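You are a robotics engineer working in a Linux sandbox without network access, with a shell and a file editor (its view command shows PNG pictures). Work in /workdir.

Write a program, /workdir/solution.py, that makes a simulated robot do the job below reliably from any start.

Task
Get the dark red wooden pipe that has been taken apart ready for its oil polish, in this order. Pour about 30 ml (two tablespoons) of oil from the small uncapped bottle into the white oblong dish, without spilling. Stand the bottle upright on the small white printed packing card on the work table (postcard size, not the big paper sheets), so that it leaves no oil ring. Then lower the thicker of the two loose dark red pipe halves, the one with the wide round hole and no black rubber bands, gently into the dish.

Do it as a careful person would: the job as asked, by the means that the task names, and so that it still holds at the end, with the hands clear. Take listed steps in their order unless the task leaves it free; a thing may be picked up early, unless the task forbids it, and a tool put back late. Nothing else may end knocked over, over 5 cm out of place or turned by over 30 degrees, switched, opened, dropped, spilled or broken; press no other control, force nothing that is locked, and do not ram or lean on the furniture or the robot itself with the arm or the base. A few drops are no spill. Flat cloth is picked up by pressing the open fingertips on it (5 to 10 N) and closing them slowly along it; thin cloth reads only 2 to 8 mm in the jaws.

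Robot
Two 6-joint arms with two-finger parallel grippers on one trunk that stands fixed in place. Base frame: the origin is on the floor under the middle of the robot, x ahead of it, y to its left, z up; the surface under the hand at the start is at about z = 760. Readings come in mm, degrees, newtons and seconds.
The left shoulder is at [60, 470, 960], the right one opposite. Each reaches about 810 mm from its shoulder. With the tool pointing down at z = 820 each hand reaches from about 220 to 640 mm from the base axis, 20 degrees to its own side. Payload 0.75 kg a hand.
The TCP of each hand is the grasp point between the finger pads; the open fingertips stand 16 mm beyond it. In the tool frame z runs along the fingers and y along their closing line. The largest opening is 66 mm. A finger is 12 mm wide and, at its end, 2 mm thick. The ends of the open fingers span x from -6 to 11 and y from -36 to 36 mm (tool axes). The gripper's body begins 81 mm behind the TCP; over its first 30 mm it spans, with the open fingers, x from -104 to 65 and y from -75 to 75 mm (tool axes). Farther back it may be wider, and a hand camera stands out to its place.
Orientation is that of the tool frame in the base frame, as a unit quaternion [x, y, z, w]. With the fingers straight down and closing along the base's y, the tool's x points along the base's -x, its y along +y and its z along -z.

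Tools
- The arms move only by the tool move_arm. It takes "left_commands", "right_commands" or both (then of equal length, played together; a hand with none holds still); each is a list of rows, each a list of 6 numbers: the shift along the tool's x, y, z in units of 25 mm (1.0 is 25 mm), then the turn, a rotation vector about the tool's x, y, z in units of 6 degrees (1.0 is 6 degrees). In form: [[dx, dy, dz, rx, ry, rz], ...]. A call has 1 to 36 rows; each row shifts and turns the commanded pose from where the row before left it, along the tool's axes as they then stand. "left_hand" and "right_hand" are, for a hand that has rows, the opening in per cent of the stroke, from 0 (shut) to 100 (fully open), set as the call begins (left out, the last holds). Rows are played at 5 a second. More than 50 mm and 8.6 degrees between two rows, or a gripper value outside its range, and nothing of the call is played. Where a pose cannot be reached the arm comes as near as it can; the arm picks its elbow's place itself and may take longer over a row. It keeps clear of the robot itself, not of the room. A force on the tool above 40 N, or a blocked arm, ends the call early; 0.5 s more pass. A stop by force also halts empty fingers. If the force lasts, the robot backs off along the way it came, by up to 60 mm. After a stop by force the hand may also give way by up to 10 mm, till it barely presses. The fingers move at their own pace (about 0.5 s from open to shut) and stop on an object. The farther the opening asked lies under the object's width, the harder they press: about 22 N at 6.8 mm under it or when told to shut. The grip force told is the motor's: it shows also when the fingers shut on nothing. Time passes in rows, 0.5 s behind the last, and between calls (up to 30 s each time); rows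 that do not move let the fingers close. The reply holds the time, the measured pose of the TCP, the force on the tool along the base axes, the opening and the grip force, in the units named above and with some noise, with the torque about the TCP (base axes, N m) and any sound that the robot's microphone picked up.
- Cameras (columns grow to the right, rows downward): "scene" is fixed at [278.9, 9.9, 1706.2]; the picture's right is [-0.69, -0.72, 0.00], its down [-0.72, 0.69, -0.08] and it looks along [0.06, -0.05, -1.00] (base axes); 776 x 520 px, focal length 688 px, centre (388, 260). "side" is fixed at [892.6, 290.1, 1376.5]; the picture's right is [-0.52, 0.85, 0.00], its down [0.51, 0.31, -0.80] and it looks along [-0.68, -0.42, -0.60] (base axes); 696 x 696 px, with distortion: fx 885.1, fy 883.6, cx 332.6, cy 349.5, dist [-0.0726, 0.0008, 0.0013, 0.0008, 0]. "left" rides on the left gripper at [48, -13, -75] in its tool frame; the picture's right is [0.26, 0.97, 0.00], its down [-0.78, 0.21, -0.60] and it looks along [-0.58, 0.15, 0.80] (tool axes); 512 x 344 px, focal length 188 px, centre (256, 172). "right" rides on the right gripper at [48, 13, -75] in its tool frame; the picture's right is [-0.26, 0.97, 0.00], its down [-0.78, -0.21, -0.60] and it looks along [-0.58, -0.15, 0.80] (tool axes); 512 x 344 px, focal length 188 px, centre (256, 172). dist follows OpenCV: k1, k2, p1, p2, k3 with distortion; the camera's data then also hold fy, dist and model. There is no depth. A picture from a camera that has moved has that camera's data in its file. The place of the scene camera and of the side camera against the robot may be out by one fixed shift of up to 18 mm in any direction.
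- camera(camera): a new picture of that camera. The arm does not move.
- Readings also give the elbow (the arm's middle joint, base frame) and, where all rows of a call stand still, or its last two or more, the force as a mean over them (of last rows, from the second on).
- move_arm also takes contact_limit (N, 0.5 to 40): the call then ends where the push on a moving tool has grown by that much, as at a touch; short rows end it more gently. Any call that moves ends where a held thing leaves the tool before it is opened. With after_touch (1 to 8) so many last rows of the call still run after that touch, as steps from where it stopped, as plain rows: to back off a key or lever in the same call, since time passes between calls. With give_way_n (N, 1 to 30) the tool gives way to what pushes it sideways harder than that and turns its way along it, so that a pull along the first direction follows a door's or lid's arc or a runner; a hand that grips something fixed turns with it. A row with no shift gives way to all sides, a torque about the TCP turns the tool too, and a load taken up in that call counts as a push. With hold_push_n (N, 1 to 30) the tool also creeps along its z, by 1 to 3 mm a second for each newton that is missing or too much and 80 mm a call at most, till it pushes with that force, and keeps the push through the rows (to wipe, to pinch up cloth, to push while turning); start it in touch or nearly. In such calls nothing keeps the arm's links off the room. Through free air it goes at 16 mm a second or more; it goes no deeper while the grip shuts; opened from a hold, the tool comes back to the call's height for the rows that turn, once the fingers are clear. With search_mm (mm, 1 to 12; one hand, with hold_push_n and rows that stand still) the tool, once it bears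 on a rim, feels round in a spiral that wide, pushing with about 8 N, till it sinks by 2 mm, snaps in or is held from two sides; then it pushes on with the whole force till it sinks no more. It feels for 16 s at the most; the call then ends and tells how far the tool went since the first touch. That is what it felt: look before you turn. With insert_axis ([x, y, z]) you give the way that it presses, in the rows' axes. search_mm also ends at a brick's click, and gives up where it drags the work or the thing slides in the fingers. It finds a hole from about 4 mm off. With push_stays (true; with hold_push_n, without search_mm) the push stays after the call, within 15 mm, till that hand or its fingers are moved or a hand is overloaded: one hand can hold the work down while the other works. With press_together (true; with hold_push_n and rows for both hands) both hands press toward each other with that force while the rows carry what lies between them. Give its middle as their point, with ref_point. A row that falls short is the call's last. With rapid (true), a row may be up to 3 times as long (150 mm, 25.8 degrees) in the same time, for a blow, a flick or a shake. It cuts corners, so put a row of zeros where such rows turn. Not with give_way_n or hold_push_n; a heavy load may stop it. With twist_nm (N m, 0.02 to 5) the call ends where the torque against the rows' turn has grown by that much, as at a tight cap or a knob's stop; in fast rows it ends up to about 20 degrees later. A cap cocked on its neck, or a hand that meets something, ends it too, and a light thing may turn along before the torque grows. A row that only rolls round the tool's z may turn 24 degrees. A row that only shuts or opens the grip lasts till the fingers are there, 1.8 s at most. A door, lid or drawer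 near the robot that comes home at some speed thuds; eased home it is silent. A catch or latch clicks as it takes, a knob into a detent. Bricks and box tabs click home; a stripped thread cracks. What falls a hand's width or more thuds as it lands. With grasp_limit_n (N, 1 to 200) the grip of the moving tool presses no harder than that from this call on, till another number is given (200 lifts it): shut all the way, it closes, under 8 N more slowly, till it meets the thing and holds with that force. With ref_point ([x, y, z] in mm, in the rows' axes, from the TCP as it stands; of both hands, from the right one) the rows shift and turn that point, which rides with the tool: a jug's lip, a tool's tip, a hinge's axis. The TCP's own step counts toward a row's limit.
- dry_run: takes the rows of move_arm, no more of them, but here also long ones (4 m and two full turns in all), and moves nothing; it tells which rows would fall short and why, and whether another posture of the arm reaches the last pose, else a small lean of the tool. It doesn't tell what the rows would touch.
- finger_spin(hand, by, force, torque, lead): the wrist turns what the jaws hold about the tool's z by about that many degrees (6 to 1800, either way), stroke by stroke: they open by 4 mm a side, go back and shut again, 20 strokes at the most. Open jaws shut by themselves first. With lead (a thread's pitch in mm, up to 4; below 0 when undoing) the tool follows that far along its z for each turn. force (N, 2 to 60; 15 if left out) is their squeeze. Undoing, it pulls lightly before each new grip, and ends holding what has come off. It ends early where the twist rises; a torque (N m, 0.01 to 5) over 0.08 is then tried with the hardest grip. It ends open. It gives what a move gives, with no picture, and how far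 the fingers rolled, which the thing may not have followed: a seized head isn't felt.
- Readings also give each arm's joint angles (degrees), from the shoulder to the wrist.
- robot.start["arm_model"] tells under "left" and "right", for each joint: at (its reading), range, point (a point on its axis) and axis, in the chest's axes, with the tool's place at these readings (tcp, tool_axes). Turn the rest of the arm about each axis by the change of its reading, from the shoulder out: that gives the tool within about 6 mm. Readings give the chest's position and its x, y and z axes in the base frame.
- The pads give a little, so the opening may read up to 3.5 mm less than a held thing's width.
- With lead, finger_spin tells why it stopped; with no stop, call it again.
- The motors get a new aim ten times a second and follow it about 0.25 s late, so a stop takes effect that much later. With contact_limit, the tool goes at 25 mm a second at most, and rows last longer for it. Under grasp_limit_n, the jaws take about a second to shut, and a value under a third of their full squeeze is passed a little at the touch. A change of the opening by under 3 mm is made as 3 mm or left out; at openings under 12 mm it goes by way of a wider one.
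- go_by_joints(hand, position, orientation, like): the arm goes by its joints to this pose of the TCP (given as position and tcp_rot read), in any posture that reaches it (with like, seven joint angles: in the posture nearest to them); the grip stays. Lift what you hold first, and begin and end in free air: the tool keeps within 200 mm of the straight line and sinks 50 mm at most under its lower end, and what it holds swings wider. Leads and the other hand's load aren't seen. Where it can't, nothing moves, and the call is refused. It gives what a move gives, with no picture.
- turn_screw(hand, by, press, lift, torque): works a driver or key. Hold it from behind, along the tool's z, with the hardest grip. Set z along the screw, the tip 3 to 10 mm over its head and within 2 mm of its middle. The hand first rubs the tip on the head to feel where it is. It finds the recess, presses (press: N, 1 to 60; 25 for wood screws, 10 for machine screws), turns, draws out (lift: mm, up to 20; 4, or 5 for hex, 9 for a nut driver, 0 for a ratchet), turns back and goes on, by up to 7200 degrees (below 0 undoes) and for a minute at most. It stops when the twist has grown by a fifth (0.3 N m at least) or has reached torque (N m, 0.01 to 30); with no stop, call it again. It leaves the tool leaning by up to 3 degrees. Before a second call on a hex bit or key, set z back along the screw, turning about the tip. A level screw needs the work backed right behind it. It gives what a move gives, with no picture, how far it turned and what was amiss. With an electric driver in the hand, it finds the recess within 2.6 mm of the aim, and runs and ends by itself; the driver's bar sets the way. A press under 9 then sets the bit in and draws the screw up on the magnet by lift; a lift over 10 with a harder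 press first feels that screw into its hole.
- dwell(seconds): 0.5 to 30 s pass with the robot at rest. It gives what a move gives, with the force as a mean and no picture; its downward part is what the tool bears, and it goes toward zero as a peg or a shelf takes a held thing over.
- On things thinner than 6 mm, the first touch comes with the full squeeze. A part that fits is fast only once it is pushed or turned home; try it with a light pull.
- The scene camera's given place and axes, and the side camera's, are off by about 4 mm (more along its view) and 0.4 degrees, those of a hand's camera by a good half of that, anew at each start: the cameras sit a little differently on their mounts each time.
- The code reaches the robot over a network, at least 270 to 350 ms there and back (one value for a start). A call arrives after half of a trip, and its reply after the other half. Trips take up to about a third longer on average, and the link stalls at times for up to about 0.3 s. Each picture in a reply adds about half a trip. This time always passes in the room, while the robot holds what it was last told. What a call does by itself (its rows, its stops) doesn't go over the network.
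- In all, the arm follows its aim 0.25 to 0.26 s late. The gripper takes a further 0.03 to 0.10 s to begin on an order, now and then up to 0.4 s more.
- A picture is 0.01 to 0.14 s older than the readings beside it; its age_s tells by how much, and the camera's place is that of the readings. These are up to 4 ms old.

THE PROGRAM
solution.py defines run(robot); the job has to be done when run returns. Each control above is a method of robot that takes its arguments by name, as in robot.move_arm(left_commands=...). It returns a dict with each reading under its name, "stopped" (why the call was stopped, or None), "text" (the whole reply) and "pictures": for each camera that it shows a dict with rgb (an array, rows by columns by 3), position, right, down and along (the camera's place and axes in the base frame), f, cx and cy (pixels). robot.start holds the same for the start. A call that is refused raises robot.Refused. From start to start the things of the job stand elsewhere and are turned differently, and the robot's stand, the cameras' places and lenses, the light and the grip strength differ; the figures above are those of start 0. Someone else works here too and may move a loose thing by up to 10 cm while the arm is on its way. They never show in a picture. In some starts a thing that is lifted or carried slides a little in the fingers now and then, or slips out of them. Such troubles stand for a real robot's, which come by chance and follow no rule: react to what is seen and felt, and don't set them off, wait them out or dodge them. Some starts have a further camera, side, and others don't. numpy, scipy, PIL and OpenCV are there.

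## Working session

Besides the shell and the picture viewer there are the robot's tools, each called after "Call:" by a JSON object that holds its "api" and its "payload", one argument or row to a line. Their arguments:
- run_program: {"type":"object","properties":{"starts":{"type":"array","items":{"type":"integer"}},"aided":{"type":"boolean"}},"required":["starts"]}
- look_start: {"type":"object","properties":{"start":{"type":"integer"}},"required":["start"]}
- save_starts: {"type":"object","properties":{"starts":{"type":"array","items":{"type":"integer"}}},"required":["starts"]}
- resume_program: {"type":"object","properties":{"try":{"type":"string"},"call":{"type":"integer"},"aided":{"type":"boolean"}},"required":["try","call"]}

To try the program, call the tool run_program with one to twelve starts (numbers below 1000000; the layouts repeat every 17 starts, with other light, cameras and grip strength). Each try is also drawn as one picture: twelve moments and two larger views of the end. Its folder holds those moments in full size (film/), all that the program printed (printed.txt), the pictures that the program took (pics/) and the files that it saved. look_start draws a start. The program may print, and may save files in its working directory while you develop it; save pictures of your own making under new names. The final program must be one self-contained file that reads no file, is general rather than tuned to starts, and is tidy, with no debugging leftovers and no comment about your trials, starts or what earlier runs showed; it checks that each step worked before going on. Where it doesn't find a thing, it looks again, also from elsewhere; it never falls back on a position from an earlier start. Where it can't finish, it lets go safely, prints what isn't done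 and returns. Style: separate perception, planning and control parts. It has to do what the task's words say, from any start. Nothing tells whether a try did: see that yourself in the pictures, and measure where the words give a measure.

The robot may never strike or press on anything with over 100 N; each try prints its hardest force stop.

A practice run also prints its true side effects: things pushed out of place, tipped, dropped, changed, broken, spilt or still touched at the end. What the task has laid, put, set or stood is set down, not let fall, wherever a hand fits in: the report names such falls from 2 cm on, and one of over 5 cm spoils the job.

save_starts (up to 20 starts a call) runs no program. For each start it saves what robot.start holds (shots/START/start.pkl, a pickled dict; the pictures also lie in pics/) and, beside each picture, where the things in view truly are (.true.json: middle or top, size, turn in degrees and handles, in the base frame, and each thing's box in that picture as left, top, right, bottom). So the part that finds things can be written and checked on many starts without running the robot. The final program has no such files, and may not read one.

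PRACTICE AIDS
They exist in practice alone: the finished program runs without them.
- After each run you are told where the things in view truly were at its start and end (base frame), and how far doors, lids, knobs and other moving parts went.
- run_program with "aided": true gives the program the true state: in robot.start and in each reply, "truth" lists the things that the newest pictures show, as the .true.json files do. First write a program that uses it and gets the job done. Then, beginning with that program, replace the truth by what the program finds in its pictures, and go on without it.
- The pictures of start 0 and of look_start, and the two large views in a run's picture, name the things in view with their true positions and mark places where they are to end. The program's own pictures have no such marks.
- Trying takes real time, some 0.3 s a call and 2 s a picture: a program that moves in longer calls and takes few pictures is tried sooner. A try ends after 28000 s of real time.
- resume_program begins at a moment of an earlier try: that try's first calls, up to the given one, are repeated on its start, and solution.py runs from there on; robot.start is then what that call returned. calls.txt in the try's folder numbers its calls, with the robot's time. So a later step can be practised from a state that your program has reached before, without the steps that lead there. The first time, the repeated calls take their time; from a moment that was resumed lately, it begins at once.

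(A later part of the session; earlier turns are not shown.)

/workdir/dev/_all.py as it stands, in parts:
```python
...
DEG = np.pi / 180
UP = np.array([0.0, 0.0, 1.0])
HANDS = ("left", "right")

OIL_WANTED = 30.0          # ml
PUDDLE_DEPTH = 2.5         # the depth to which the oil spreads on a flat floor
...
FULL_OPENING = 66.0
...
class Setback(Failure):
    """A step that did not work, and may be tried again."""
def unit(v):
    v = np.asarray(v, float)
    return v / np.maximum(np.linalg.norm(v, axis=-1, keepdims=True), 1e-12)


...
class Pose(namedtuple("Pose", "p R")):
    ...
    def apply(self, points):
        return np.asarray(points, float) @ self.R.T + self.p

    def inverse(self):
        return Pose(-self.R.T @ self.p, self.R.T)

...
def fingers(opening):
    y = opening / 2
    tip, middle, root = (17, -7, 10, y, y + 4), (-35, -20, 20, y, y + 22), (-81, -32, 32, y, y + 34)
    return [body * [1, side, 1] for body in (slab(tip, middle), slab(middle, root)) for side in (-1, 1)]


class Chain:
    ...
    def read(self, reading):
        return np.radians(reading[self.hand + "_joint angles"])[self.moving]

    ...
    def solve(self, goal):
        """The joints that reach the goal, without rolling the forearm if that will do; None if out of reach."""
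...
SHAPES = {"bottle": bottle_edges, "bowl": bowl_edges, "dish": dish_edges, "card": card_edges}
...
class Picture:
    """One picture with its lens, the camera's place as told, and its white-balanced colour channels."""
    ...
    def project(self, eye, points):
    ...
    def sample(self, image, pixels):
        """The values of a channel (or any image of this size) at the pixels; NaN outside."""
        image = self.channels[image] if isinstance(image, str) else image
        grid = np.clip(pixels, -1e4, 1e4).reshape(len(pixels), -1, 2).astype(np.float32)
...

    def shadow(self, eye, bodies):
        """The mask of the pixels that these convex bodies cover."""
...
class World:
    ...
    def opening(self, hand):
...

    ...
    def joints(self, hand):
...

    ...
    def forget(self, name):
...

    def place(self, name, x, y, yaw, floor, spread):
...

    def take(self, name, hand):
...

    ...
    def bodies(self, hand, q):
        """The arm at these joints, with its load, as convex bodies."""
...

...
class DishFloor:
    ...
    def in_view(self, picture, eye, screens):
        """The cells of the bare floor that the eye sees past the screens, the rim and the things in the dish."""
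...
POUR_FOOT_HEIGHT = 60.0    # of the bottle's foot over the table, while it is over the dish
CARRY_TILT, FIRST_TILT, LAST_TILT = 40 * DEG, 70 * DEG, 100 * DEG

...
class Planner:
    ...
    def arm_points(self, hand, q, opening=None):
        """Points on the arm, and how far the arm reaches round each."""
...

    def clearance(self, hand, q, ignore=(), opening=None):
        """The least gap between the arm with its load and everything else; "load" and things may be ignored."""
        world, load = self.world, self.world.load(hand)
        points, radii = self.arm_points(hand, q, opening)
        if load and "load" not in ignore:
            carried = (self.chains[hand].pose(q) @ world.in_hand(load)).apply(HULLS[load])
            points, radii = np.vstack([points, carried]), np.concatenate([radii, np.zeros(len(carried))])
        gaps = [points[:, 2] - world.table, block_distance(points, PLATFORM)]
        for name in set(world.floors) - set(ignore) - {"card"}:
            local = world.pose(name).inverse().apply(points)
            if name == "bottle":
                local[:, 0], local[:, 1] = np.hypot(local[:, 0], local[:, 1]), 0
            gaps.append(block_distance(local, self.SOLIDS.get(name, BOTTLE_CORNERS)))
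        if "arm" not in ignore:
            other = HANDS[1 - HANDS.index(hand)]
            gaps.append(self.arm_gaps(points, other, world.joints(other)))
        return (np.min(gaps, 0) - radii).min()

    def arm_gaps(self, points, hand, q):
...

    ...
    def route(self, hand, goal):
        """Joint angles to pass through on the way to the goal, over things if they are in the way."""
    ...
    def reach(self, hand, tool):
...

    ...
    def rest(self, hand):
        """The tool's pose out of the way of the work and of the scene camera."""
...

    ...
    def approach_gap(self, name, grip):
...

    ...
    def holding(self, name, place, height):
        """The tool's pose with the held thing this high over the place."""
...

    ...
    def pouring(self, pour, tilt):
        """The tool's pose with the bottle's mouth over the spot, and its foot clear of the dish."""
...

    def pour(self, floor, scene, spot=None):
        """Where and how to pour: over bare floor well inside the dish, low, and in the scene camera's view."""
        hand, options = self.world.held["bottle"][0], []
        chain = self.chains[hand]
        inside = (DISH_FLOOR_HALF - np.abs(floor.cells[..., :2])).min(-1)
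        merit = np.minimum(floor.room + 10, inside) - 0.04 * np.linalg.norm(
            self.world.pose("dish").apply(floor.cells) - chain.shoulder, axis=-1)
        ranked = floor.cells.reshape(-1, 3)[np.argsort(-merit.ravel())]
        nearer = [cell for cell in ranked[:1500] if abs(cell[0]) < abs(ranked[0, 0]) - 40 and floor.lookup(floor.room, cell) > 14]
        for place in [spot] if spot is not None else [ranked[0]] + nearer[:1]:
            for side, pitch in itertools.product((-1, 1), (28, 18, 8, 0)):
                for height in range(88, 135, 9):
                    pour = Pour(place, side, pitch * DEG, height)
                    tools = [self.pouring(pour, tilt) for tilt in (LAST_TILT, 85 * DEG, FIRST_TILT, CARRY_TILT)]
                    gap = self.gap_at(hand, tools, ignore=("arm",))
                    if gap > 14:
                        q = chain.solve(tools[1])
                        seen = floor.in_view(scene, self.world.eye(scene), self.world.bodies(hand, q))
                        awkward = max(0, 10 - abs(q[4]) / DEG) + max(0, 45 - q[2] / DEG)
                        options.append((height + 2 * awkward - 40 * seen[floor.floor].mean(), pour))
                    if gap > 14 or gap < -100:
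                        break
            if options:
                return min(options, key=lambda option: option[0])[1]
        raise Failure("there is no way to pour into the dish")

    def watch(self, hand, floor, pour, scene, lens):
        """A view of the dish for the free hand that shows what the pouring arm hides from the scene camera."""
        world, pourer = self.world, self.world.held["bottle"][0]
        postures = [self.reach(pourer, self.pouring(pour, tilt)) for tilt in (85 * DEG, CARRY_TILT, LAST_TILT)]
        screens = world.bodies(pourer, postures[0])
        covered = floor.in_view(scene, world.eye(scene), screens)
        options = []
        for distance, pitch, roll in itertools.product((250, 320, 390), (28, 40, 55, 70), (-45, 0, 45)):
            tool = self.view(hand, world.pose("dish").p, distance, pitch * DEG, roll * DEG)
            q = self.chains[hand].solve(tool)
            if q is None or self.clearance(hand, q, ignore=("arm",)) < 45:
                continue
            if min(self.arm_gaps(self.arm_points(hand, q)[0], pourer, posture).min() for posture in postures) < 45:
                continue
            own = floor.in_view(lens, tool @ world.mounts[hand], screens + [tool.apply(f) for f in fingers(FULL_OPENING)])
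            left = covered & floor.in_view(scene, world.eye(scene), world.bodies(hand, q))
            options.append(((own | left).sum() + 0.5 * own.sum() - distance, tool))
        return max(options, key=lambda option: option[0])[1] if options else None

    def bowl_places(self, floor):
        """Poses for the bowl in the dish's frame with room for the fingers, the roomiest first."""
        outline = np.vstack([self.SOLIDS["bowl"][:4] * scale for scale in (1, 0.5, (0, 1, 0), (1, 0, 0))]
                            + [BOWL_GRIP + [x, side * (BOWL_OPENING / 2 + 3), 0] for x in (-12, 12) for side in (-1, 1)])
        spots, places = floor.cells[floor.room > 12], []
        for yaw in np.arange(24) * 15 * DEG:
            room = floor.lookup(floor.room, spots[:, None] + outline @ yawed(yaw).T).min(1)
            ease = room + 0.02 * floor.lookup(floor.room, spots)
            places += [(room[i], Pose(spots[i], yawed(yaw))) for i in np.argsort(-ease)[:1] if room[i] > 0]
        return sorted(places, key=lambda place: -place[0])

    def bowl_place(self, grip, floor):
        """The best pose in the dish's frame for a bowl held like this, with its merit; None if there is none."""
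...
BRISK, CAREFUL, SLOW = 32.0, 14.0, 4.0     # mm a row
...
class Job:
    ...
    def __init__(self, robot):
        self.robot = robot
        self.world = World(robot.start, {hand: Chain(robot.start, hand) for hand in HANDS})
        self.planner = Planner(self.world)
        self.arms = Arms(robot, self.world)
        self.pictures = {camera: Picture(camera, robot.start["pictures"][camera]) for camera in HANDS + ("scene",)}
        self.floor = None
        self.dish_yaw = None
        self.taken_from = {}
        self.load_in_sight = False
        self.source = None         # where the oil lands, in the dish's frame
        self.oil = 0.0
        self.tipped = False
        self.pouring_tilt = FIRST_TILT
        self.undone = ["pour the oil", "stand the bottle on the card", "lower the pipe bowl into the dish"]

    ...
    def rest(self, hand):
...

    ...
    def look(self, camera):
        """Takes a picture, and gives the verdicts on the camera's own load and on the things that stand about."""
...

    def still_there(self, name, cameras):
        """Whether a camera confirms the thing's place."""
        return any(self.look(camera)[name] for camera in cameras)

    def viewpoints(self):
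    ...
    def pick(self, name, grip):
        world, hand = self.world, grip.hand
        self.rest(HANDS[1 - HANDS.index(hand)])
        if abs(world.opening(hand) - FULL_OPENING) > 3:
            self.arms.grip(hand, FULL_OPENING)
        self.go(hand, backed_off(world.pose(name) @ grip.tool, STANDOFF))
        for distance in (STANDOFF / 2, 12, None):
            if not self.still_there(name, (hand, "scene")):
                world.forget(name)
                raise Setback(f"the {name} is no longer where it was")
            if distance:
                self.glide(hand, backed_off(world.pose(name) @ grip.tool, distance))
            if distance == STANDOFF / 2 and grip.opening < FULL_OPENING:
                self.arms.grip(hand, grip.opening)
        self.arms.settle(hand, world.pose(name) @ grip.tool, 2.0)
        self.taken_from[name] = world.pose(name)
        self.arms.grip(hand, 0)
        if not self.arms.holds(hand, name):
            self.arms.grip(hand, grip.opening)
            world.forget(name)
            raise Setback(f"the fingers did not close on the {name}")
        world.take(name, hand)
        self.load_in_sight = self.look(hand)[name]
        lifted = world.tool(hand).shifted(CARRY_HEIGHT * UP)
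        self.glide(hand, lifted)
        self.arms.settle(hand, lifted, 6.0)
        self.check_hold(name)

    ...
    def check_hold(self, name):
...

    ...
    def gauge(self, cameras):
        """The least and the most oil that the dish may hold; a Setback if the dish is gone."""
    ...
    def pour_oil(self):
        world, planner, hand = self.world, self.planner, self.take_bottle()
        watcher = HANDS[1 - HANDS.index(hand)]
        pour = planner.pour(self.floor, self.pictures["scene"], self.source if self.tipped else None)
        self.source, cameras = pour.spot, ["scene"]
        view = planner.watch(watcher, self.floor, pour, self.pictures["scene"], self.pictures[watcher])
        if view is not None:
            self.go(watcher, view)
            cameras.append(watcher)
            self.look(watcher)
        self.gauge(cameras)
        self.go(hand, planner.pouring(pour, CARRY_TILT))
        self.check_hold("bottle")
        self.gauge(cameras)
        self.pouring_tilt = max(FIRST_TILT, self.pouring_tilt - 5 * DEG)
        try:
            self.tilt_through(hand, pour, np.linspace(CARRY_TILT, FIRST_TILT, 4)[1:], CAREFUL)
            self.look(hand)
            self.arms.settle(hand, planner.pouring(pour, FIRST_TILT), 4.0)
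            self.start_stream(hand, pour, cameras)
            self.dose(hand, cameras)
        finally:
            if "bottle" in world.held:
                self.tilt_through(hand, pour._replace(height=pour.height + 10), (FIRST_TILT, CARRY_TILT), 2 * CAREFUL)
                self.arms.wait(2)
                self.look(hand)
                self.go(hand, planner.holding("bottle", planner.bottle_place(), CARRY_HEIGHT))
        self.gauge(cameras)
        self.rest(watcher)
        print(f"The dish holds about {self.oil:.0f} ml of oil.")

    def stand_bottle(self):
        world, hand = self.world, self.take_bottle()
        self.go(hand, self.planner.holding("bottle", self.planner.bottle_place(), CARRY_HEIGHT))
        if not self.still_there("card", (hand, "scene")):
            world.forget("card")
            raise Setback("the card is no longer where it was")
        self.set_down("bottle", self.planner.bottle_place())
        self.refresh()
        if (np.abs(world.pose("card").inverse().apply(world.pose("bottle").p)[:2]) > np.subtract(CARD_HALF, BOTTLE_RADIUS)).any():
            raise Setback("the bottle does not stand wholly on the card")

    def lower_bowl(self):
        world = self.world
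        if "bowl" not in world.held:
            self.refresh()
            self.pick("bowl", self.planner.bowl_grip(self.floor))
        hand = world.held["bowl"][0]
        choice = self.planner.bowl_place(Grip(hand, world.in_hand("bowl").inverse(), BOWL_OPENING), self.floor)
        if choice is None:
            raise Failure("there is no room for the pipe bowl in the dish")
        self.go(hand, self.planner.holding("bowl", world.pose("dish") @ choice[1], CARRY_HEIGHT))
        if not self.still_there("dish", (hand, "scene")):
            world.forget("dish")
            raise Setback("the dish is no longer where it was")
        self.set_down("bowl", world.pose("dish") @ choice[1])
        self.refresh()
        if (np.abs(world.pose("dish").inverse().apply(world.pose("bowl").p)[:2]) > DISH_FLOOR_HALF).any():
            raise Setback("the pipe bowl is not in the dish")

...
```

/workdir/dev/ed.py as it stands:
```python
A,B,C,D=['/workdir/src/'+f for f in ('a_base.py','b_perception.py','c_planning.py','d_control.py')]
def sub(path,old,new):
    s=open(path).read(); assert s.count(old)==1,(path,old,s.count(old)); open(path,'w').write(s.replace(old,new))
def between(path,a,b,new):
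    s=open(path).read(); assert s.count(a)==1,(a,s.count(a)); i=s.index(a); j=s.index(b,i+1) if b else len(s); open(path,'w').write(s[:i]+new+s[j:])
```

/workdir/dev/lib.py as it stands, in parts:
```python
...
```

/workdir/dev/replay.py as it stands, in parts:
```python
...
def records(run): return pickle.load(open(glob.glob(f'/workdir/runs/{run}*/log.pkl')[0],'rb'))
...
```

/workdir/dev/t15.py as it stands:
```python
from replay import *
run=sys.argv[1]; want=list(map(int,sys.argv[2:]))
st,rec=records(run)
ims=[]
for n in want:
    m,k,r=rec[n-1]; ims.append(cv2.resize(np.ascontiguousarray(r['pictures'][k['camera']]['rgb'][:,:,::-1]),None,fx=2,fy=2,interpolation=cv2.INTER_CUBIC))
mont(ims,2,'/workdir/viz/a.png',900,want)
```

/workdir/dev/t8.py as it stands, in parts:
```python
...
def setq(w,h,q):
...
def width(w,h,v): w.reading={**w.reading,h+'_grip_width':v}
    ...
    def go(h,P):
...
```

View /workdir/viz/a.png

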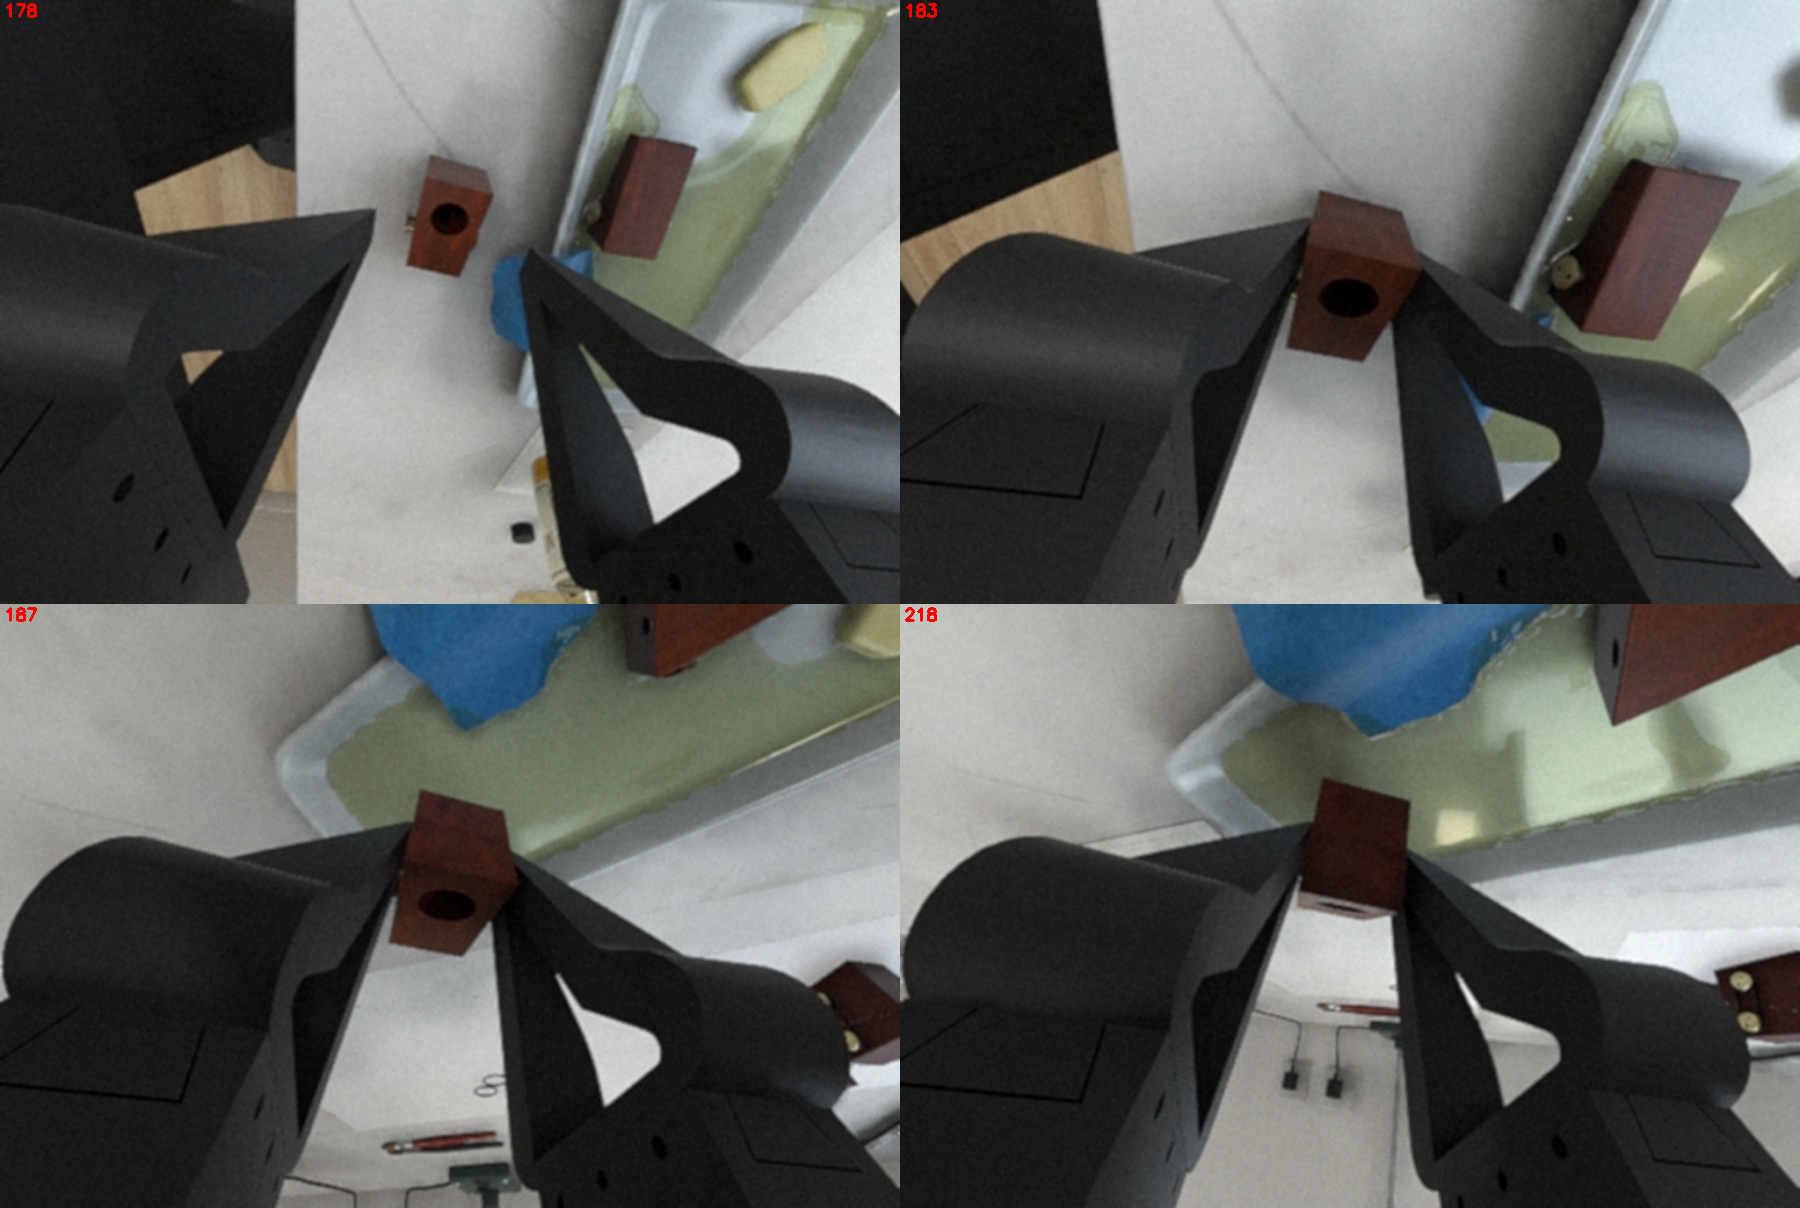

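```bash
cd /workdir/runs; ls 016_start212; for r in 016_start2*; do echo "== $r"; grep -m1 "^observe: #.* scene" $r/dbg.txt | cut -c1-150;  awk '/^watch/{f=1;n=0} f&&/^observe/{printf "%s %s %s %s %s| ", $2,$3,substr($4,1,5),substr($5,1,5),substr($6,1,5); n++; if(n>=6){f=0; print ""}}' $r/dbg.txt; done
```

```text
calls.txt
dbg.txt
film
film.png
log.pkl
pics
printed.txt
solution.py
== 016_start207
observe: #18 scene bottle+[ 391.2 -149.7] bowl+[356.5  41.3] dish+[482.8  61.8] card+[ 512.4 -159.6] z=760.2
#32 left bowl. dish+ 62.4]| #33 scene dish+ 62.4] z=760| #36 right bowl. dish. card.| #37 scene dish+ 62.5] z=760| #40 right bowl. dish. card.| #42 scene dish+ 62.5] z=760| 
== 016_start208
observe: #18 scene bottle+[ 301.4 -153.1] bowl+[265.4  37.3] dish+[391.7  58.7] card+[ 422.5 -162.3] z=760.1
#32 left bowl. dish+ 58.9]| #33 scene dish+ 58.9] z=760| #36 right bowl. dish+ 58.2]| #37 scene dish+ 58.2] z=760| #40 right bowl. dish. card.| #42 scene dish+ 58.2] z=760| 
== 016_start210
observe: #18 scene bottle+[ 299.5 -150.9] bowl+[264.   39.6] dish+[390.5  60.6] card+[ 420.6 -160.2] z=759.9
#32 left bowl+ 40.6] dish+| #33 scene dish+ 61.7] z=760| #36 right bowl. dish+ 61.2]| #37 scene dish+ 61.2] z=760| #40 right bowl. dish. card.| #42 scene dish+ 61.3] z=760| 
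== 016_start212
observe: #18 scene bottle+[297.6 -99.3] bowl+[262.5  91.9] dish+[389.2 112.8] card+[ 418.3 -108.3] z=759.3
#32 left bowl+ 91. ]| #33 scene dish+ 112.2 z=759| #36 right bowl. dish+ 112.7| #37 scene dish. z=759 | #38 left dish+ 112.7 off=[| #40 right bowl. dish. card.| 
== 016_start213
observe: #18 scene bottle+[ 388.4 -196.1] bowl+[307.7  38. ] dish+[417.   41.6] card+[ 463.9 -162.4] z=760.3
#71 left bowl+ 39.6] dish+| #72 scene dish+ 42.9] z=760| #75 right bowl. dish. card.| #76 scene dish+ 42.9] z=760| #79 right bowl. dish. card.| #81 scene dish+ 42.8] z=760| 
== 016_start214
observe: #18 scene bottle+[380.  -64.6] bowl+[310.8  92.1] dish+[451.  114.9] card+[ 466.3 -108.4] z=760.2
#58 left bowl+ 92.5] dish+| #59 scene dish+ 115.7 z=760| #66 scene bowl+ 92.5] dish+| #68 scene bowl+ 92.5] dish+| #71 right bowl. dish. card.| #73 right bowl. dish. card.| 
#84 left bowl+ 92.8] dish+| #85 scene dish+ 116. ]| #88 right bowl. dish. card.| #89 scene dish+ 116. ]| #92 right bowl. dish. card.| #94 scene dish+ 116. ]| 
== 016_start215
observe: #18 scene bottle+[285.7 -73. ] bowl+[260.8  36.7] dish+[405.4  92.1] card+[ 400.2 -121.4] z=760.3
#32 left bowl+ 36.5] dish+| #33 scene dish+ 91.9] z=759| #36 right bowl. dish. card.| #37 scene dish+ 92.1] z=759| #40 right bowl. dish. card.| #41 scene dish+ 92.2] z=759| 
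== 016_start216
observe: #18 scene bottle+[ 291.4 -151.9] bowl+[254.7  38.6] dish+[380.6  59.9] card+[ 412.2 -160.8] z=760.4
#33 left bowl+ 41. ]| #34 scene dish+ 62.2] z=761| #37 right bowl. dish+ 62.2]| #38 scene dish+ 62.2] z=761| #41 right bowl. dish. card.| #43 scene dish+ 62.2] z=761| 
== 016_start217
observe: #18 scene bottle+[ 360.6 -161.4] bowl+[321.8  56.6] dish+[434.4  12.9] card+[ 452. -177.] z=760.8
#32 left bowl+ 56. ]| #33 scene dish+ 12.6] z=760| #36 right bowl. dish+ 12.| #37 scene dish+ 12. ]| #40 right bowl. dish. card.| #44 scene dish+ 12. ]| 
== 016_start218
observe: #18 scene bottle+[ 343.8 -127.9] bowl+[312.6  88.9] dish+[430.4  92.3] card+[ 437.9 -137.9] z=760.4
#32 left bowl+ 90.8] dish+| #33 scene dish+ 94.1] z=760| #36 right bowl. dish. card.| #37 scene dish+ 94.1] z=760| #40 right bowl. dish. card.| #42 scene dish+ 94.1] z=760| 
== 016_start219
observe: #18 scene bottle+[ 334.4 -100.7] bowl+[307.5 129.1] dish+[432.8 105.5] card+[ 445.8 -103.4] z=759.8
#33 left bowl+ 130.1 dish+| #34 scene dish+ 106.7 z=759| #37 right bowl. dish+ 106.8| #38 scene dish. z=759 | #39 left dish+ 106.8 off=[| #41 right bowl. dish. card.| 
== 016_start220
observe: #18 scene bottle+[ 340.3 -106.3] bowl+[304.  179.7] dish+[438.7 109.1] card+[ 460.4 -109.1] z=759.7
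#32 left bowl+ 176.4 dish+| #33 scene dish+ 105.3 z=759| #36 right bowl. dish. card.| #37 scene dish+ 105.3 z=759| #40 right bowl. dish. card.| #42 scene dish+ 105.2 z=759| 
```

```bash
cd /workdir/dev; python3 t15.py 016_start214 59 66; sed -n '56,66p' ../runs/016_start214/calls.txt | cut -c1-200; python3 - <<'E'
from replay import *
st,rec=records('016_start214')
for n in (60,61,62): print(n,rec[n-1][0],len(rec[n-1][1].get('right_commands',[])),rec[n-1][2]['text'][:700])
st,rec=records('016_start213')
for n in (29,48): print(n,rec[n-1][0],len(rec[n-1][1].get('right_commands',[])),rec[n-1][2]['text'][:700])
E
```

```text
56 104.4 s camera
57 110.3 s move_arm
58 110.6 s camera
59 111.6 s camera
60 112.1 s camera
61 115.9 s move_arm
62 119.5 s move_arm
63 121.5 s move_arm
64 124.3 s move_arm
65 129.0 s move_arm
66 129.3 s camera
60 camera 0 taken
61 move_arm 21 t: 115.9
left_position: [355.9, 217.9, 1031.5]
left_tcp_rot: [0.649, 0.739, -0.004, 0.179]
left_contact_force: [0.6, -0.6, 0.7]
left_moment: [0.08, 0.01, 0.01]
left_grip_width: 65.9
left_grip_force: 0.1
left_joint angles: [39.9, -7.0, 0.0, 105.9, 1.0, 60.6, -43.0]
left_elbow: [77.1, 456.0, 1264.9]
right_position: [455.2, 8.3, 887.5]
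right_tcp_rot: [-0.534, 0.665, 0.107, 0.511]
right_contact_force: [0.5, 0.8, 0.0]
right_moment: [0.03, 0.01, -0.08]
right_grip_width: 0.0
right_grip_force: 25.6
right_joint angles: [50.4, 33.8, 0.0, 97.3, -0.3, -14.0, -26.8]
right_elbow: [198.1, -303.0, 1175.9]
right joints allow a turn about the tool's z of: [200.0, -150.0]
chest position: [0.1, 0.0, 960.1]
ches
62 move_arm 0 t: 119.5
left_position: [337.7, 395.0, 1059.7]
left_tcp_rot: [0.113, 0.993, -0.017, 0.01]
left_contact_force: [2.5, -1.7, -9.0]
left_moment: [0.0, -0.49, -0.03]
left_grip_width: 65.9
left_grip_force: 0.1
left_joint angles: [13.9, -14.4, 0.0, 105.6, 1.8, 87.5, 0.9]
left_elbow: [44.1, 473.9, 1265.0]
right_position: [455.1, 8.3, 887.3]
right_tcp_rot: [-0.535, 0.665, 0.106, 0.51]
right_contact_force: [0.2, 1.2, 0.0]
right_moment: [0.05, 0.02, -0.07]
right_grip_width: 0.0
right_grip_force: 25.4
right_joint angles: [50.4, 33.8, 0.0, 97.3, -0.3, -14.0, -26.8]
right_elbow: [198.1, -303.0, 1175.9]
left joints allow a turn about the tool's z of: [170.0, -170.0]
chest position: [0.1, 0.0, 960.1]
chest 
29 move_arm 6 t: 57.8
left_position: [342.5, 398.6, 1060.7]
left_tcp_rot: [0.153, 0.988, 0.0, 0.01]
left_contact_force: [2.5, -0.1, -1.7]
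left_moment: [0.02, -0.04, 0.0]
left_grip_width: 66.0
left_grip_force: 0.0
left_joint angles: [14.3, -13.6, 0.0, 104.6, -0.1, 87.9, -3.4]
left_elbow: [48.1, 473.0, 1266.0]
right_position: [388.3, -188.2, 869.0]
right_tcp_rot: [-0.317, 0.797, 0.168, 0.486]
right_contact_force: [3.6, 4.9, -10.0]
right_moment: [0.26, -0.27, -0.04]
right_grip_width: 30.4
right_grip_force: 19.7
right_joint angles: [40.5, 14.3, 0.0, 141.1, -0.4, -37.3, -2.6]
right_elbow: [160.0, -383.9, 1235.9]
right joints allow a turn about the tool's z of: [170.0, -170.0]
chest position: [0.1, 0.1, 959.8]

48 move_arm 6 t: 95.5
left_position: [341.9, 398.8, 1061.8]
left_tcp_rot: [0.153, 0.988, 0.0, 0.011]
left_contact_force: [3.4, -0.7, 4.0]
left_moment: [0.1, 0.31, -0.02]
left_grip_width: 66.0
left_grip_force: 0.1
left_joint angles: [14.3, -13.8, 0.0, 104.6, -0.1, 87.9, -3.3]
left_elbow: [47.0, 473.0, 1266.0]
right_position: [391.9, -191.2, 889.3]
right_tcp_rot: [-0.314, 0.817, 0.157, 0.457]
right_contact_force: [0.9, 0.4, 2.4]
right_moment: [-0.24, 0.22, 0.08]
right_grip_width: 17.5
right_grip_force: 33.9
right_joint angles: [40.1, 8.3, 0.0, 139.0, 0.2, -25.0, -2.2]
right_elbow: [137.9, -404.1, 1248.0]
right joints allow a turn about the tool's z of: [170.0, -170.0]
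chest position: [0.1, 0.1, 959.8]
chest
```

View /workdir/viz/a.png

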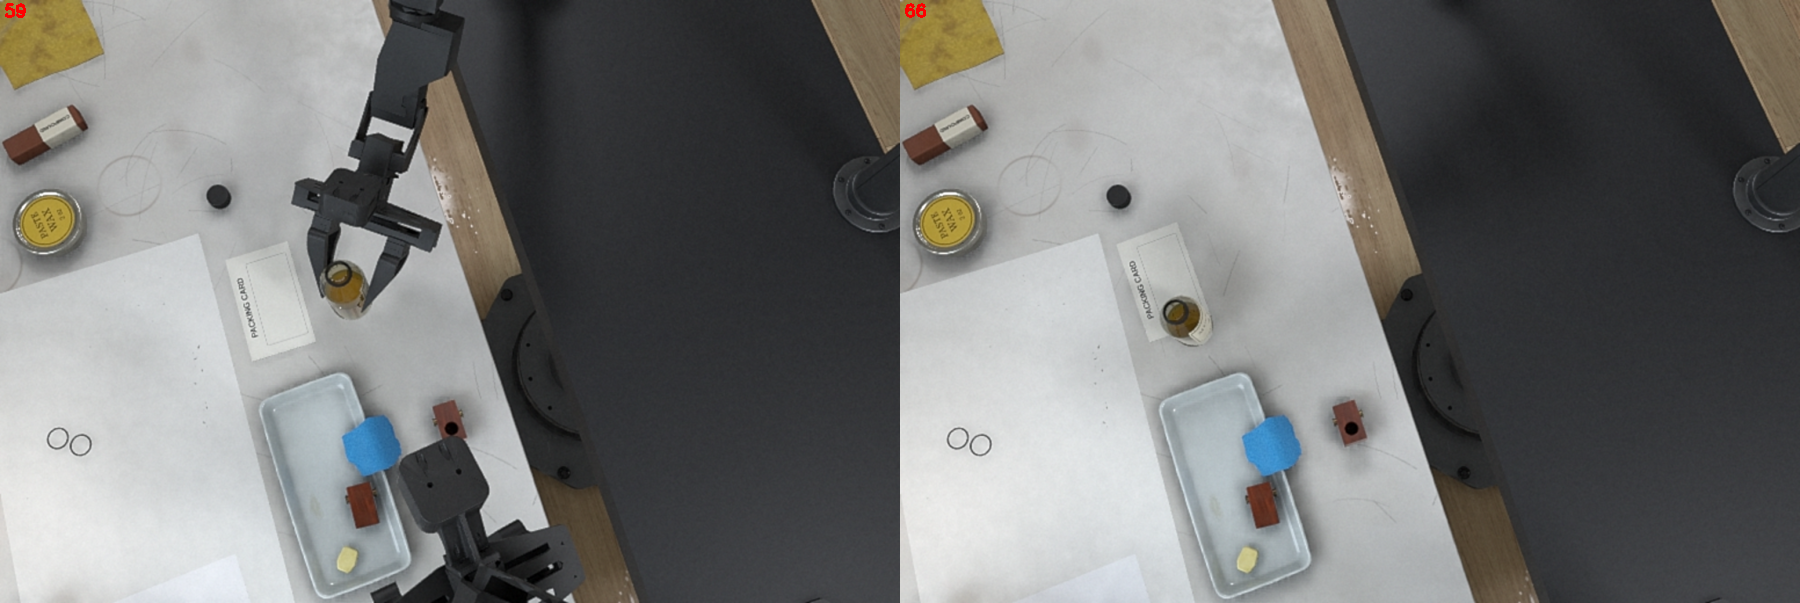

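```bash
cd /workdir/dev; cat > e30.py <<'E'
from ed import *
sub(A,'HANDS = ("left", "right")\n','HANDS = ("left", "right")\nOTHER = dict(zip(HANDS, HANDS[::-1]))\n')
sub(C,'''            other = HANDS[1 - HANDS.index(hand)]
            gaps.append(self.arm_gaps(points, other, world.joints(other)))''','''            gaps.append(self.arm_gaps(points, OTHER[hand], world.joints(OTHER[hand])))''')
sub(C,'CARRY_TILT, FIRST_TILT, LAST_TILT = 40 * DEG, 70 * DEG, 100 * DEG','FIRST_TILT, LAST_TILT = 70 * DEG, 100 * DEG\nPOUR_TILTS = (85 * DEG, LAST_TILT, FIRST_TILT, 40 * DEG, 0)    # the tilts to keep room for, the usual one first')
sub(C,'for tilt in (LAST_TILT, 85 * DEG, FIRST_TILT, CARRY_TILT)]','for tilt in POUR_TILTS]')
sub(C,'q = chain.solve(tools[1])','q = chain.solve(tools[0])')
s=open(C).read()
a=s.index('    def watch(self'); b=s.index('    def bowl_places(self')
s=s[:a]+'''    def side_views(self, hand, name, postures):
        """Views of a thing (distance, tool, joints) that keep clear of the other arm in each of these postures."""
        for distance, pitch, roll in itertools.product((250, 320, 390), (28, 40, 55, 70), (-45, 0, 45)):
            tool = self.view(hand, self.world.pose(name).p, distance, pitch * DEG, roll * DEG)
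            q = self.chains[hand].solve(tool)
            if q is not None and self.clearance(hand, q, ignore=("arm",)) > 45:
                points = self.arm_points(hand, q)[0]
                if all(self.arm_gaps(points, OTHER[hand], posture).min() > 45 for posture in postures):
                    yield distance, tool, q

    def watch(self, hand, floor, pour, scene, lens):
        """A view of the dish for the free hand that shows what the pouring arm hides from the scene camera."""
        world, pourer = self.world, OTHER[hand]
        postures = [self.reach(pourer, self.pouring(pour, tilt)) for tilt in POUR_TILTS]
        screens = world.bodies(pourer, postures[0])
        covered = floor.in_view(scene, world.eye(scene), screens)
        options = []
        for distance, tool, q in self.side_views(hand, "dish", postures):
            own = floor.in_view(lens, tool @ world.mounts[hand], screens + [tool.apply(f) for f in fingers(FULL_OPENING)])
            left = covered & floor.in_view(scene, world.eye(scene), world.bodies(hand, q))
            options.append(((own | left).sum() + 0.5 * own.sum() - distance, tool))
        return max(options, key=lambda option: option[0])[1] if options else None

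    def witness(self, hand, name, lens):
        """A view for the free hand, steep if it can be, that shows most of a thing that the other arm is over."""
        world, options = self.world, []
        pose, posture = world.pose(name), world.joints(OTHER[hand])
        outline = pose.apply(np.vstack([edge.points for edge in SHAPES[name](500 * UP)]))
        for distance, tool, _ in self.side_views(hand, name, [posture]):
            eye = tool @ world.mounts[hand]
            screens = world.bodies(OTHER[hand], posture) + [tool.apply(f) for f in fingers(world.opening(hand))]
            seen = lens.sample(lens.shadow(eye, screens), lens.project(eye, outline)) < 0.5
            options.append((seen.mean() + min(unit(eye.p - pose.p)[2], 0.75) - distance / 1000, tool))
        return max(options, key=lambda option: option[0])[1] if options else None

'''+s[b:]
open(C,'w').write(s)

sub(D,'''    def still_there(self, name, cameras):
        """Whether a camera confirms the thing's place."""
        return any(self.look(camera)[name] for camera in cameras)
''','''    def witness(self, hand, name):
        """The verdict of the free hand, which goes to look at the thing and comes back."""
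        view = self.planner.witness(hand, name, self.pictures[hand])
        if view is None:
            return None
        before = self.world.tool(hand)
        self.go(hand, view)
        verdict = self.look(hand)[name]
        self.go(hand, before)
        return verdict

    def confirm(self, name, hand):
        """Checks that the thing a hand has come to is still in its place. If it stays hidden, it is sought anew once."""
        verdicts = set()
        for camera in (hand, "scene", OTHER[hand]):
            verdicts.add(self.look(camera)[name])
            if True in verdicts:
                return
        if False not in verdicts:
            verdicts.add(self.witness(OTHER[hand], name))
        if True not in verdicts and (False in verdicts or name not in self.doubted):
            self.doubted.add(name)
            self.world.forget(name)
            raise Setback(f"the {name} is not seen where it was")
''')
sub(D,'''        self.taken_from = {}
''','''        self.taken_from = {}
        self.doubted = set()
''')
sub(D,'self.rest(HANDS[1 - HANDS.index(hand)])','self.rest(OTHER[hand])')
sub(D,'''            if not self.still_there(name, (hand, "scene")):
                world.forget(name)
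                raise Setback(f"the {name} is no longer where it was")
''','''            self.confirm(name, hand)
''')
sub(D,'watcher = HANDS[1 - HANDS.index(hand)]','watcher = OTHER[hand]')
sub(D,'''        self.go(hand, planner.pouring(pour, CARRY_TILT))
        self.check_hold("bottle")
        self.gauge(cameras)
''','''        self.go(hand, planner.pouring(pour, 0))
        self.check_hold("bottle")
        self.confirm("dish", hand)
''')
sub(D,'np.linspace(CARRY_TILT, FIRST_TILT, 4)[1:], CAREFUL)','np.linspace(0, FIRST_TILT, 6)[1:], CAREFUL)')
sub(D,'''(FIRST_TILT, CARRY_TILT), 2 * CAREFUL)''','''np.linspace(FIRST_TILT, 0, 4), 2 * CAREFUL)''')
sub(D,'''        if not self.still_there("card", (hand, "scene")):
            world.forget("card")
            raise Setback("the card is no longer where it was")
''','''        self.confirm("card", hand)
''')
sub(D,'''        if not self.still_there("dish", (hand, "scene")):
            world.forget("dish")
            raise Setback("the dish is no longer where it was")
''','''        self.confirm("dish", hand)
''')
E
python3 e30.py; cd ..; grep -n "CARRY_TILT\|still_there\|HANDS.index" src/*; cat dev/t8.py; cat dev/lib.py | head -40
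```

```text
from lib import *
def setq(w,h,q):
    P=w.chains[h].pose(q); j=np.zeros(7); j[w.chains[h].moving]=np.degrees(q)
    w.reading={**w.reading,h+'_joint angles':j,h+'_position':P.p,h+'_tcp_rot':Rotation.from_matrix(P.R).as_quat()}
def width(w,h,v): w.reading={**w.reading,h+'_grip_width':v}
for s in map(int,sys.argv[1:]):
    d,T=shot(s); w=World(d,{h:Chain(d,h) for h in HANDS}); pl=Planner(w); t0=time.time()
    for n in NAMES: w.place(n,*T[n]['centre'][:2],T[n]['yaw']*DEG,0.,1)
    def go(h,P):
        way=pl.route(h,pl.reach(h,P)); setq(w,h,way[-1]); return len(way)
    n=[go(h,pl.rest(h)) for h in HANDS]
    d0,T0=shot(3); w0=World(d0,w.chains); w0.place('dish',*T0['dish']['centre'][:2],T0['dish']['yaw']*DEG,0.,12); p0=Picture('scene',d0['pictures']['scene']); w0.observe(p0,['dish'])
    fl=DishFloor(w0,p0); fl.world=w; sc=Picture('scene',d['pictures']['scene'])
    nv=[len(list(pl.views(h,w.pose('dish').p))) for h in HANDS]+[len(list(pl.search_views(h))) for h in HANDS]
    g=pl.bottle_grip(); h=g.hand; tool=w.pose('bottle')@g.tool; gap=pl.approach_gap('bottle',g)
    n+=[go(h,backed_off(tool,100))]; setq(w,h,pl.reach(h,tool)); w.take('bottle',h); width(w,h,43); setq(w,h,pl.reach(h,tool.shifted(50*UP)))
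    t1=time.time(); p=pl.pour(fl,sc); t2=time.time(); v=pl.watch('left',fl,p,sc,Picture('left',d['pictures']['left'])); t3=time.time()
    n+=[go('left',v),go(h,pl.pouring(p,CARRY_TILT))]; q=pl.reach(h,pl.pouring(p,85*DEG)); setq(w,h,q)
    a=fl.in_view(sc,w.eye(sc),w.screens('scene','dish')); lens=Picture('left',d['pictures']['left']); b=fl.in_view(lens,v@w.mounts['left'],w.screens('left','dish'))
    setq(w,h,pl.reach(h,pl.pouring(p,CARRY_TILT)))
    n+=[go(h,pl.bottle_at(w.pose('card').p+50*UP)),go('left',pl.rest('left'))]; setq(w,h,pl.reach(h,pl.bottle_at(w.pose('card').p))); gc=pl.clearance(h,w.joints(h),ignore=('load',)); w.release('bottle',2); width(w,h,66); setq(w,h,pl.reach(h,pl.rest(h)))
    t4=time.time(); gb=pl.bowl_grip(fl); pb=pl.bowl_place(gb,fl)
    print(s,nv,n,f'pitch {np.degrees(np.arcsin(-g.tool.R[2,2])):.0f} gap {gap:.0f}/{gc:.0f} pour {p.spot[:2]} {p.side} {p.pitch/DEG:.0f} {p.height} q={np.degrees(q).round()} see {a[fl.floor].mean():.2f} {b[fl.floor].mean():.2f} {(a|b)[fl.floor].mean():.2f} bowl {gb.hand} {gb.tool.R[0,2]:.2f} gap {pl.approach_gap("bowl",gb):.0f} {pb[0]:.0f} {pb[1].p[:2]} times {t1-t0:.0f} {t2-t1:.0f} {t3-t2:.0f} {time.time()-t4:.0f}',flush=True)
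import sys,pickle,time,json,glob,os
sys.path.insert(0,'/workdir/dev')
exec(compile(''.join(open(f).read() for f in sorted(glob.glob('/workdir/src/[a-d]_*.py'))),'/workdir/dev/_all.py','exec'))
open('/workdir/dev/_all.py','w').write(''.join(open(f).read() for f in sorted(glob.glob('/workdir/src/[a-d]_*.py'))))
from mont import mont
np.set_printoptions(precision=1,suppress=True,linewidth=170)
NAMES={'dish':'oblong dish','card':'packing card','bowl':'padauk pipe bowl','bottle':'bottle of mineral oil'}
def shot(s):
    d=pickle.load(open(f'/workdir/shots/{s}/start.pkl','rb')); T={}
    for c in d['pictures']:
        for t in json.load(open(f'/workdir/shots/{s}/pics/000_{c}.true.json'))['things']: T.setdefault(t['name'],t)
    return d,{n:T.get(k) for n,k in NAMES.items()}
```

```bash
cd /workdir/dev; python3 - <<'E'
s=open('t8.py').read()
s=s.replace('CARRY_TILT','0')
s=s.replace("go('left',pl.rest('left'))]; setq(","go('left',pl.rest('left'))]; wv=wit(w,pl,'left','card',lens); setq(")
s=s.replace("pb=pl.bowl_place(gb,fl)","pb=pl.bowl_place(gb,fl); hb=gb.hand; setq(w,hb,pl.reach(hb,w.pose('bowl')@gb.tool)); w.take('bowl',hb); width(w,hb,25); setq(w,hb,pl.reach(hb,pl.holding('bowl',w.pose('dish')@pb[1],50))); wv+=wit(w,pl,OTHER[hb],'dish',Picture(OTHER[hb],d['pictures'][OTHER[hb]])); print('   ',wv)")
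s=s.replace('gap {pl.approach_gap("bowl",gb):.0f} ','')
s=s.replace("for s in map(","""def wit(w,pl,h,n,lens):
    v=pl.witness(h,n,lens)
    if v is None: return 'NONE '
    before=w.joints(h); way=pl.route(h,pl.reach(h,v)); setq(w,h,way[-1]); eye=v@w.mounts[h]; hid=lens.shadow(eye,w.screens(h,n)); pose=w.pose(n)
    r=[int((lens.sample(hid,lens.project(eye,pose.apply(e.points)))<.5).sum()) for e in SHAPES[n](pose.inverse().apply(eye.p))]
    pl.route(h,before); setq(w,h,before)
    return f'{n} {r} elev {unit(eye.p-pose.p)[2]:.2f} d {np.linalg.norm(eye.p-pose.p):.0f} way {len(way)} '
for s in map(""")
open('t8.py','w').write(s)
E
nproc; (python3 t8.py 102 103 104 105 106 107 108 109 110 > /tmp/a.txt 2>&1 &  python3 t8.py 111 112 113 114 115 116 117 118 > /tmp/b.txt 2>&1; wait); cat /tmp/a.txt /tmp/b.txt
```

```text
2
    card [14, 25, 14, 25] elev 0.47 d 250 way 1 dish [15, 38, 15, 15] elev 0.73 d 390 way 1 
102 [4, 3, 5, 5] [1, 1, 2, 1, 1, 1, 1] pitch 30 gap 31/31 pour [-61.  -4.] -1 18 88 q=[ 42.  52.  78.   0. -22. -95.] see 0.44 0.69 0.77 bowl left 0.21 10 [-65.  -4.] times 2 1 1 7
    card [14, 25, 14, 25] elev 0.45 d 250 way 1 dish [15, 36, 5, 38] elev 0.73 d 320 way 1 
103 [4, 3, 5, 5] [1, 1, 1, 1, 2, 2, 1] pitch 30 gap 25/31 pour [-7. -6.] -1 28 88 q=[  55.   54.   66.   -0.   -2. -101.] see 0.41 0.72 0.73 bowl left 0.00 10 [-65.  -8.] times 1 2 1 4
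    card [14, 25, 14, 25] elev 0.45 d 250 way 1 dish [15, 36, 5, 38] elev 0.73 d 320 way 1 
104 [4, 3, 5, 5] [1, 1, 1, 1, 2, 2, 1] pitch 30 gap 27/31 pour [-7. -6.] 1 18 88 q=[ 63.  58.  65.  -0. -14.  95.] see 0.07 0.37 0.38 bowl left 0.00 10 [-65.  -8.] times 1 2 1 4
    card [14, 25, 14, 25] elev 0.44 d 250 way 1 dish [15, 35, 6, 38] elev 0.72 d 320 way 1 
105 [4, 3, 5, 5] [1, 1, 1, 1, 2, 1, 1] pitch 30 gap 31/31 pour [-7. -6.] -1 18 106 q=[ 47.  54.  70.   0. -16. -95.] see 0.41 0.72 0.73 bowl left 0.00 10 [-65.  -8.] times 2 2 1 4
    card [9, 14, 14, 25] elev 0.73 d 320 way 1 dish [15, 36, 5, 38] elev 0.73 d 320 way 1 
106 [4, 3, 5, 5] [1, 1, 1, 1, 1, 2, 1] pitch 30 gap 31/31 pour [-61.  -4.] 1 18 97 q=[ 67.  54.  73.  -0. -19.  95.] see 0.30 0.15 0.44 bowl left 0.00 10 [-65.  -8.] times 2 2 1 4
    card [14, 25, 14, 25] elev 0.45 d 250 way 1 dish [15, 35, 6, 38] elev 0.73 d 320 way 1 
107 [4, 3, 5, 5] [1, 1, 1, 1, 2, 2, 1] pitch 30 gap 29/31 pour [-61.  -4.] 1 18 88 q=[ 63.  59.  63.  -0. -13.  95.] see 0.40 0.16 0.46 bowl left 0.00 10 [-65.  -8.] times 1 1 1 4
    card [9, 14, 14, 25] elev 0.73 d 320 way 1 dish [15, 36, 5, 38] elev 0.73 d 320 way 1 
108 [4, 3, 5, 5] [1, 1, 1, 1, 1, 2, 1] pitch 30 gap 31/31 pour [-61.  -4.] -1 28 88 q=[  56.   53.   68.   -0.   -3. -101.] see 0.23 0.68 0.69 bowl left 0.00 10 [-65.  -8.] times 2 1 1 4
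    card [14, 25, 14, 25] elev 0.47 d 250 way 1 dish [15, 35, 6, 38] elev 0.73 d 320 way 1 
109 [4, 3, 5, 5] [1, 1, 1, 1, 1, 2, 1] pitch 30 gap 24/31 pour [-7. -6.] 1 18 88 q=[ 57.  56.  69.  -0. -17.  95.] see 0.37 0.37 0.56 bowl left 0.00 10 [-65.  -8.] times 1 2 0 4
    card [10, 13, 14, 25] elev 0.73 d 320 way 1 dish [15, 36, 5, 38] elev 0.73 d 320 way 1 
110 [4, 3, 5, 5] [1, 1, 1, 1, 1, 2, 1] pitch 30 gap 31/31 pour [-61.  -4.] 1 18 97 q=[68. 63. 54. -0. -8. 95.] see 0.05 0.17 0.22 bowl left 0.00 10 [-65.  -8.] times 2 0 1 3
    card [14, 25, 14, 25] elev 0.45 d 250 way 1 dish [15, 38, 15, 23] elev 0.73 d 390 way 1 
111 [4, 3, 5, 5] [1, 1, 2, 1, 1, 1, 1] pitch 30 gap 31/31 pour [-61.  -4.] -1 18 88 q=[ 45.  42.  99.   0. -33. -95.] see 0.46 0.71 0.73 bowl left 0.00 10 [-31. -12.] times 2 1 1 5
    card [14, 25, 14, 25] elev 0.46 d 250 way 1 dish [15, 38, 15, 17] elev 0.68 d 390 way 1 
112 [4, 3, 5, 5] [1, 1, 1, 1, 2, 1, 1] pitch 30 gap 31/31 pour [-61.  -4.] -1 18 88 q=[ 47.  51.  79.   0. -22. -95.] see 0.59 0.68 0.78 bowl left 0.00 10 [-65.  -8.] times 2 1 1 4
    card [14, 25, 14, 13] elev 0.68 d 320 way 1 dish [15, 38, 15, 18] elev 0.66 d 390 way 1 
113 [4, 3, 5, 5] [1, 1, 1, 1, 1, 1, 1] pitch 30 gap 31/31 pour [-61.  -4.] -1 18 88 q=[ 50.  45.  93.   0. -30. -95.] see 0.60 0.68 0.77 bowl left 0.00 10 [-65.  -8.] times 2 1 1 4
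    card [9, 14, 14, 25] elev 0.73 d 320 way 1 dish [15, 36, 5, 38] elev 0.73 d 320 way 1 
114 [4, 3, 5, 5] [1, 1, 1, 1, 1, 2, 1] pitch 30 gap 31/31 pour [-61.  -4.] 1 18 97 q=[ 67.  54.  73.  -0. -18.  95.] see 0.42 0.15 0.48 bowl left 0.00 10 [-65.  -8.] times 2 1 1 4
    card [14, 25, 14, 25] elev 0.45 d 250 way 1 dish [15, 35, 6, 38] elev 0.73 d 320 way 1 
115 [4, 4, 5, 5] [1, 1, 2, 1, 2, 2, 1] pitch 30 gap 27/31 pour [-61.  -4.] -1 28 88 q=[  50.   50.   74.   -0.   -6. -101.] see 0.14 0.69 0.70 bowl left 0.00 10 [-65.  -8.] times 1 1 1 3
    card [14, 25, 14, 25] elev 0.45 d 250 way 1 dish [15, 38, 15, 21] elev 0.66 d 390 way 1 
116 [4, 3, 5, 5] [1, 1, 1, 1, 1, 1, 1] pitch 30 gap 28/31 pour [-61.  -4.] -1 18 88 q=[ 48.  46.  90.   0. -28. -95.] see 0.45 0.68 0.71 bowl left 0.00 10 [-65.  -8.] times 1 1 1 4
    card [14, 25, 14, 25] elev 0.46 d 250 way 1 dish [14, 35, 6, 38] elev 0.73 d 320 way 1 
117 [4, 3, 5, 5] [1, 1, 1, 1, 2, 2, 1] pitch 30 gap 21/31 pour [-7. -6.] 1 18 106 q=[ 63.  55.  68.  -0. -15.  95.] see 0.33 0.57 0.69 bowl left 0.00 10 [-65.  -8.] times 2 2 1 4
    card [14, 25, 14, 25] elev 0.45 d 250 way 1 dish [14, 36, 5, 38] elev 0.73 d 320 way 1 
118 [4, 3, 5, 5] [1, 1, 1, 1, 1, 2, 1] pitch 30 gap 29/31 pour [-7. -6.] 1 18 88 q=[ 63.  58.  65.  -0. -14.  95.] see 0.31 0.38 0.53 bowl left 0.00 10 [-65.  -8.] times 1 2 1 4
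```

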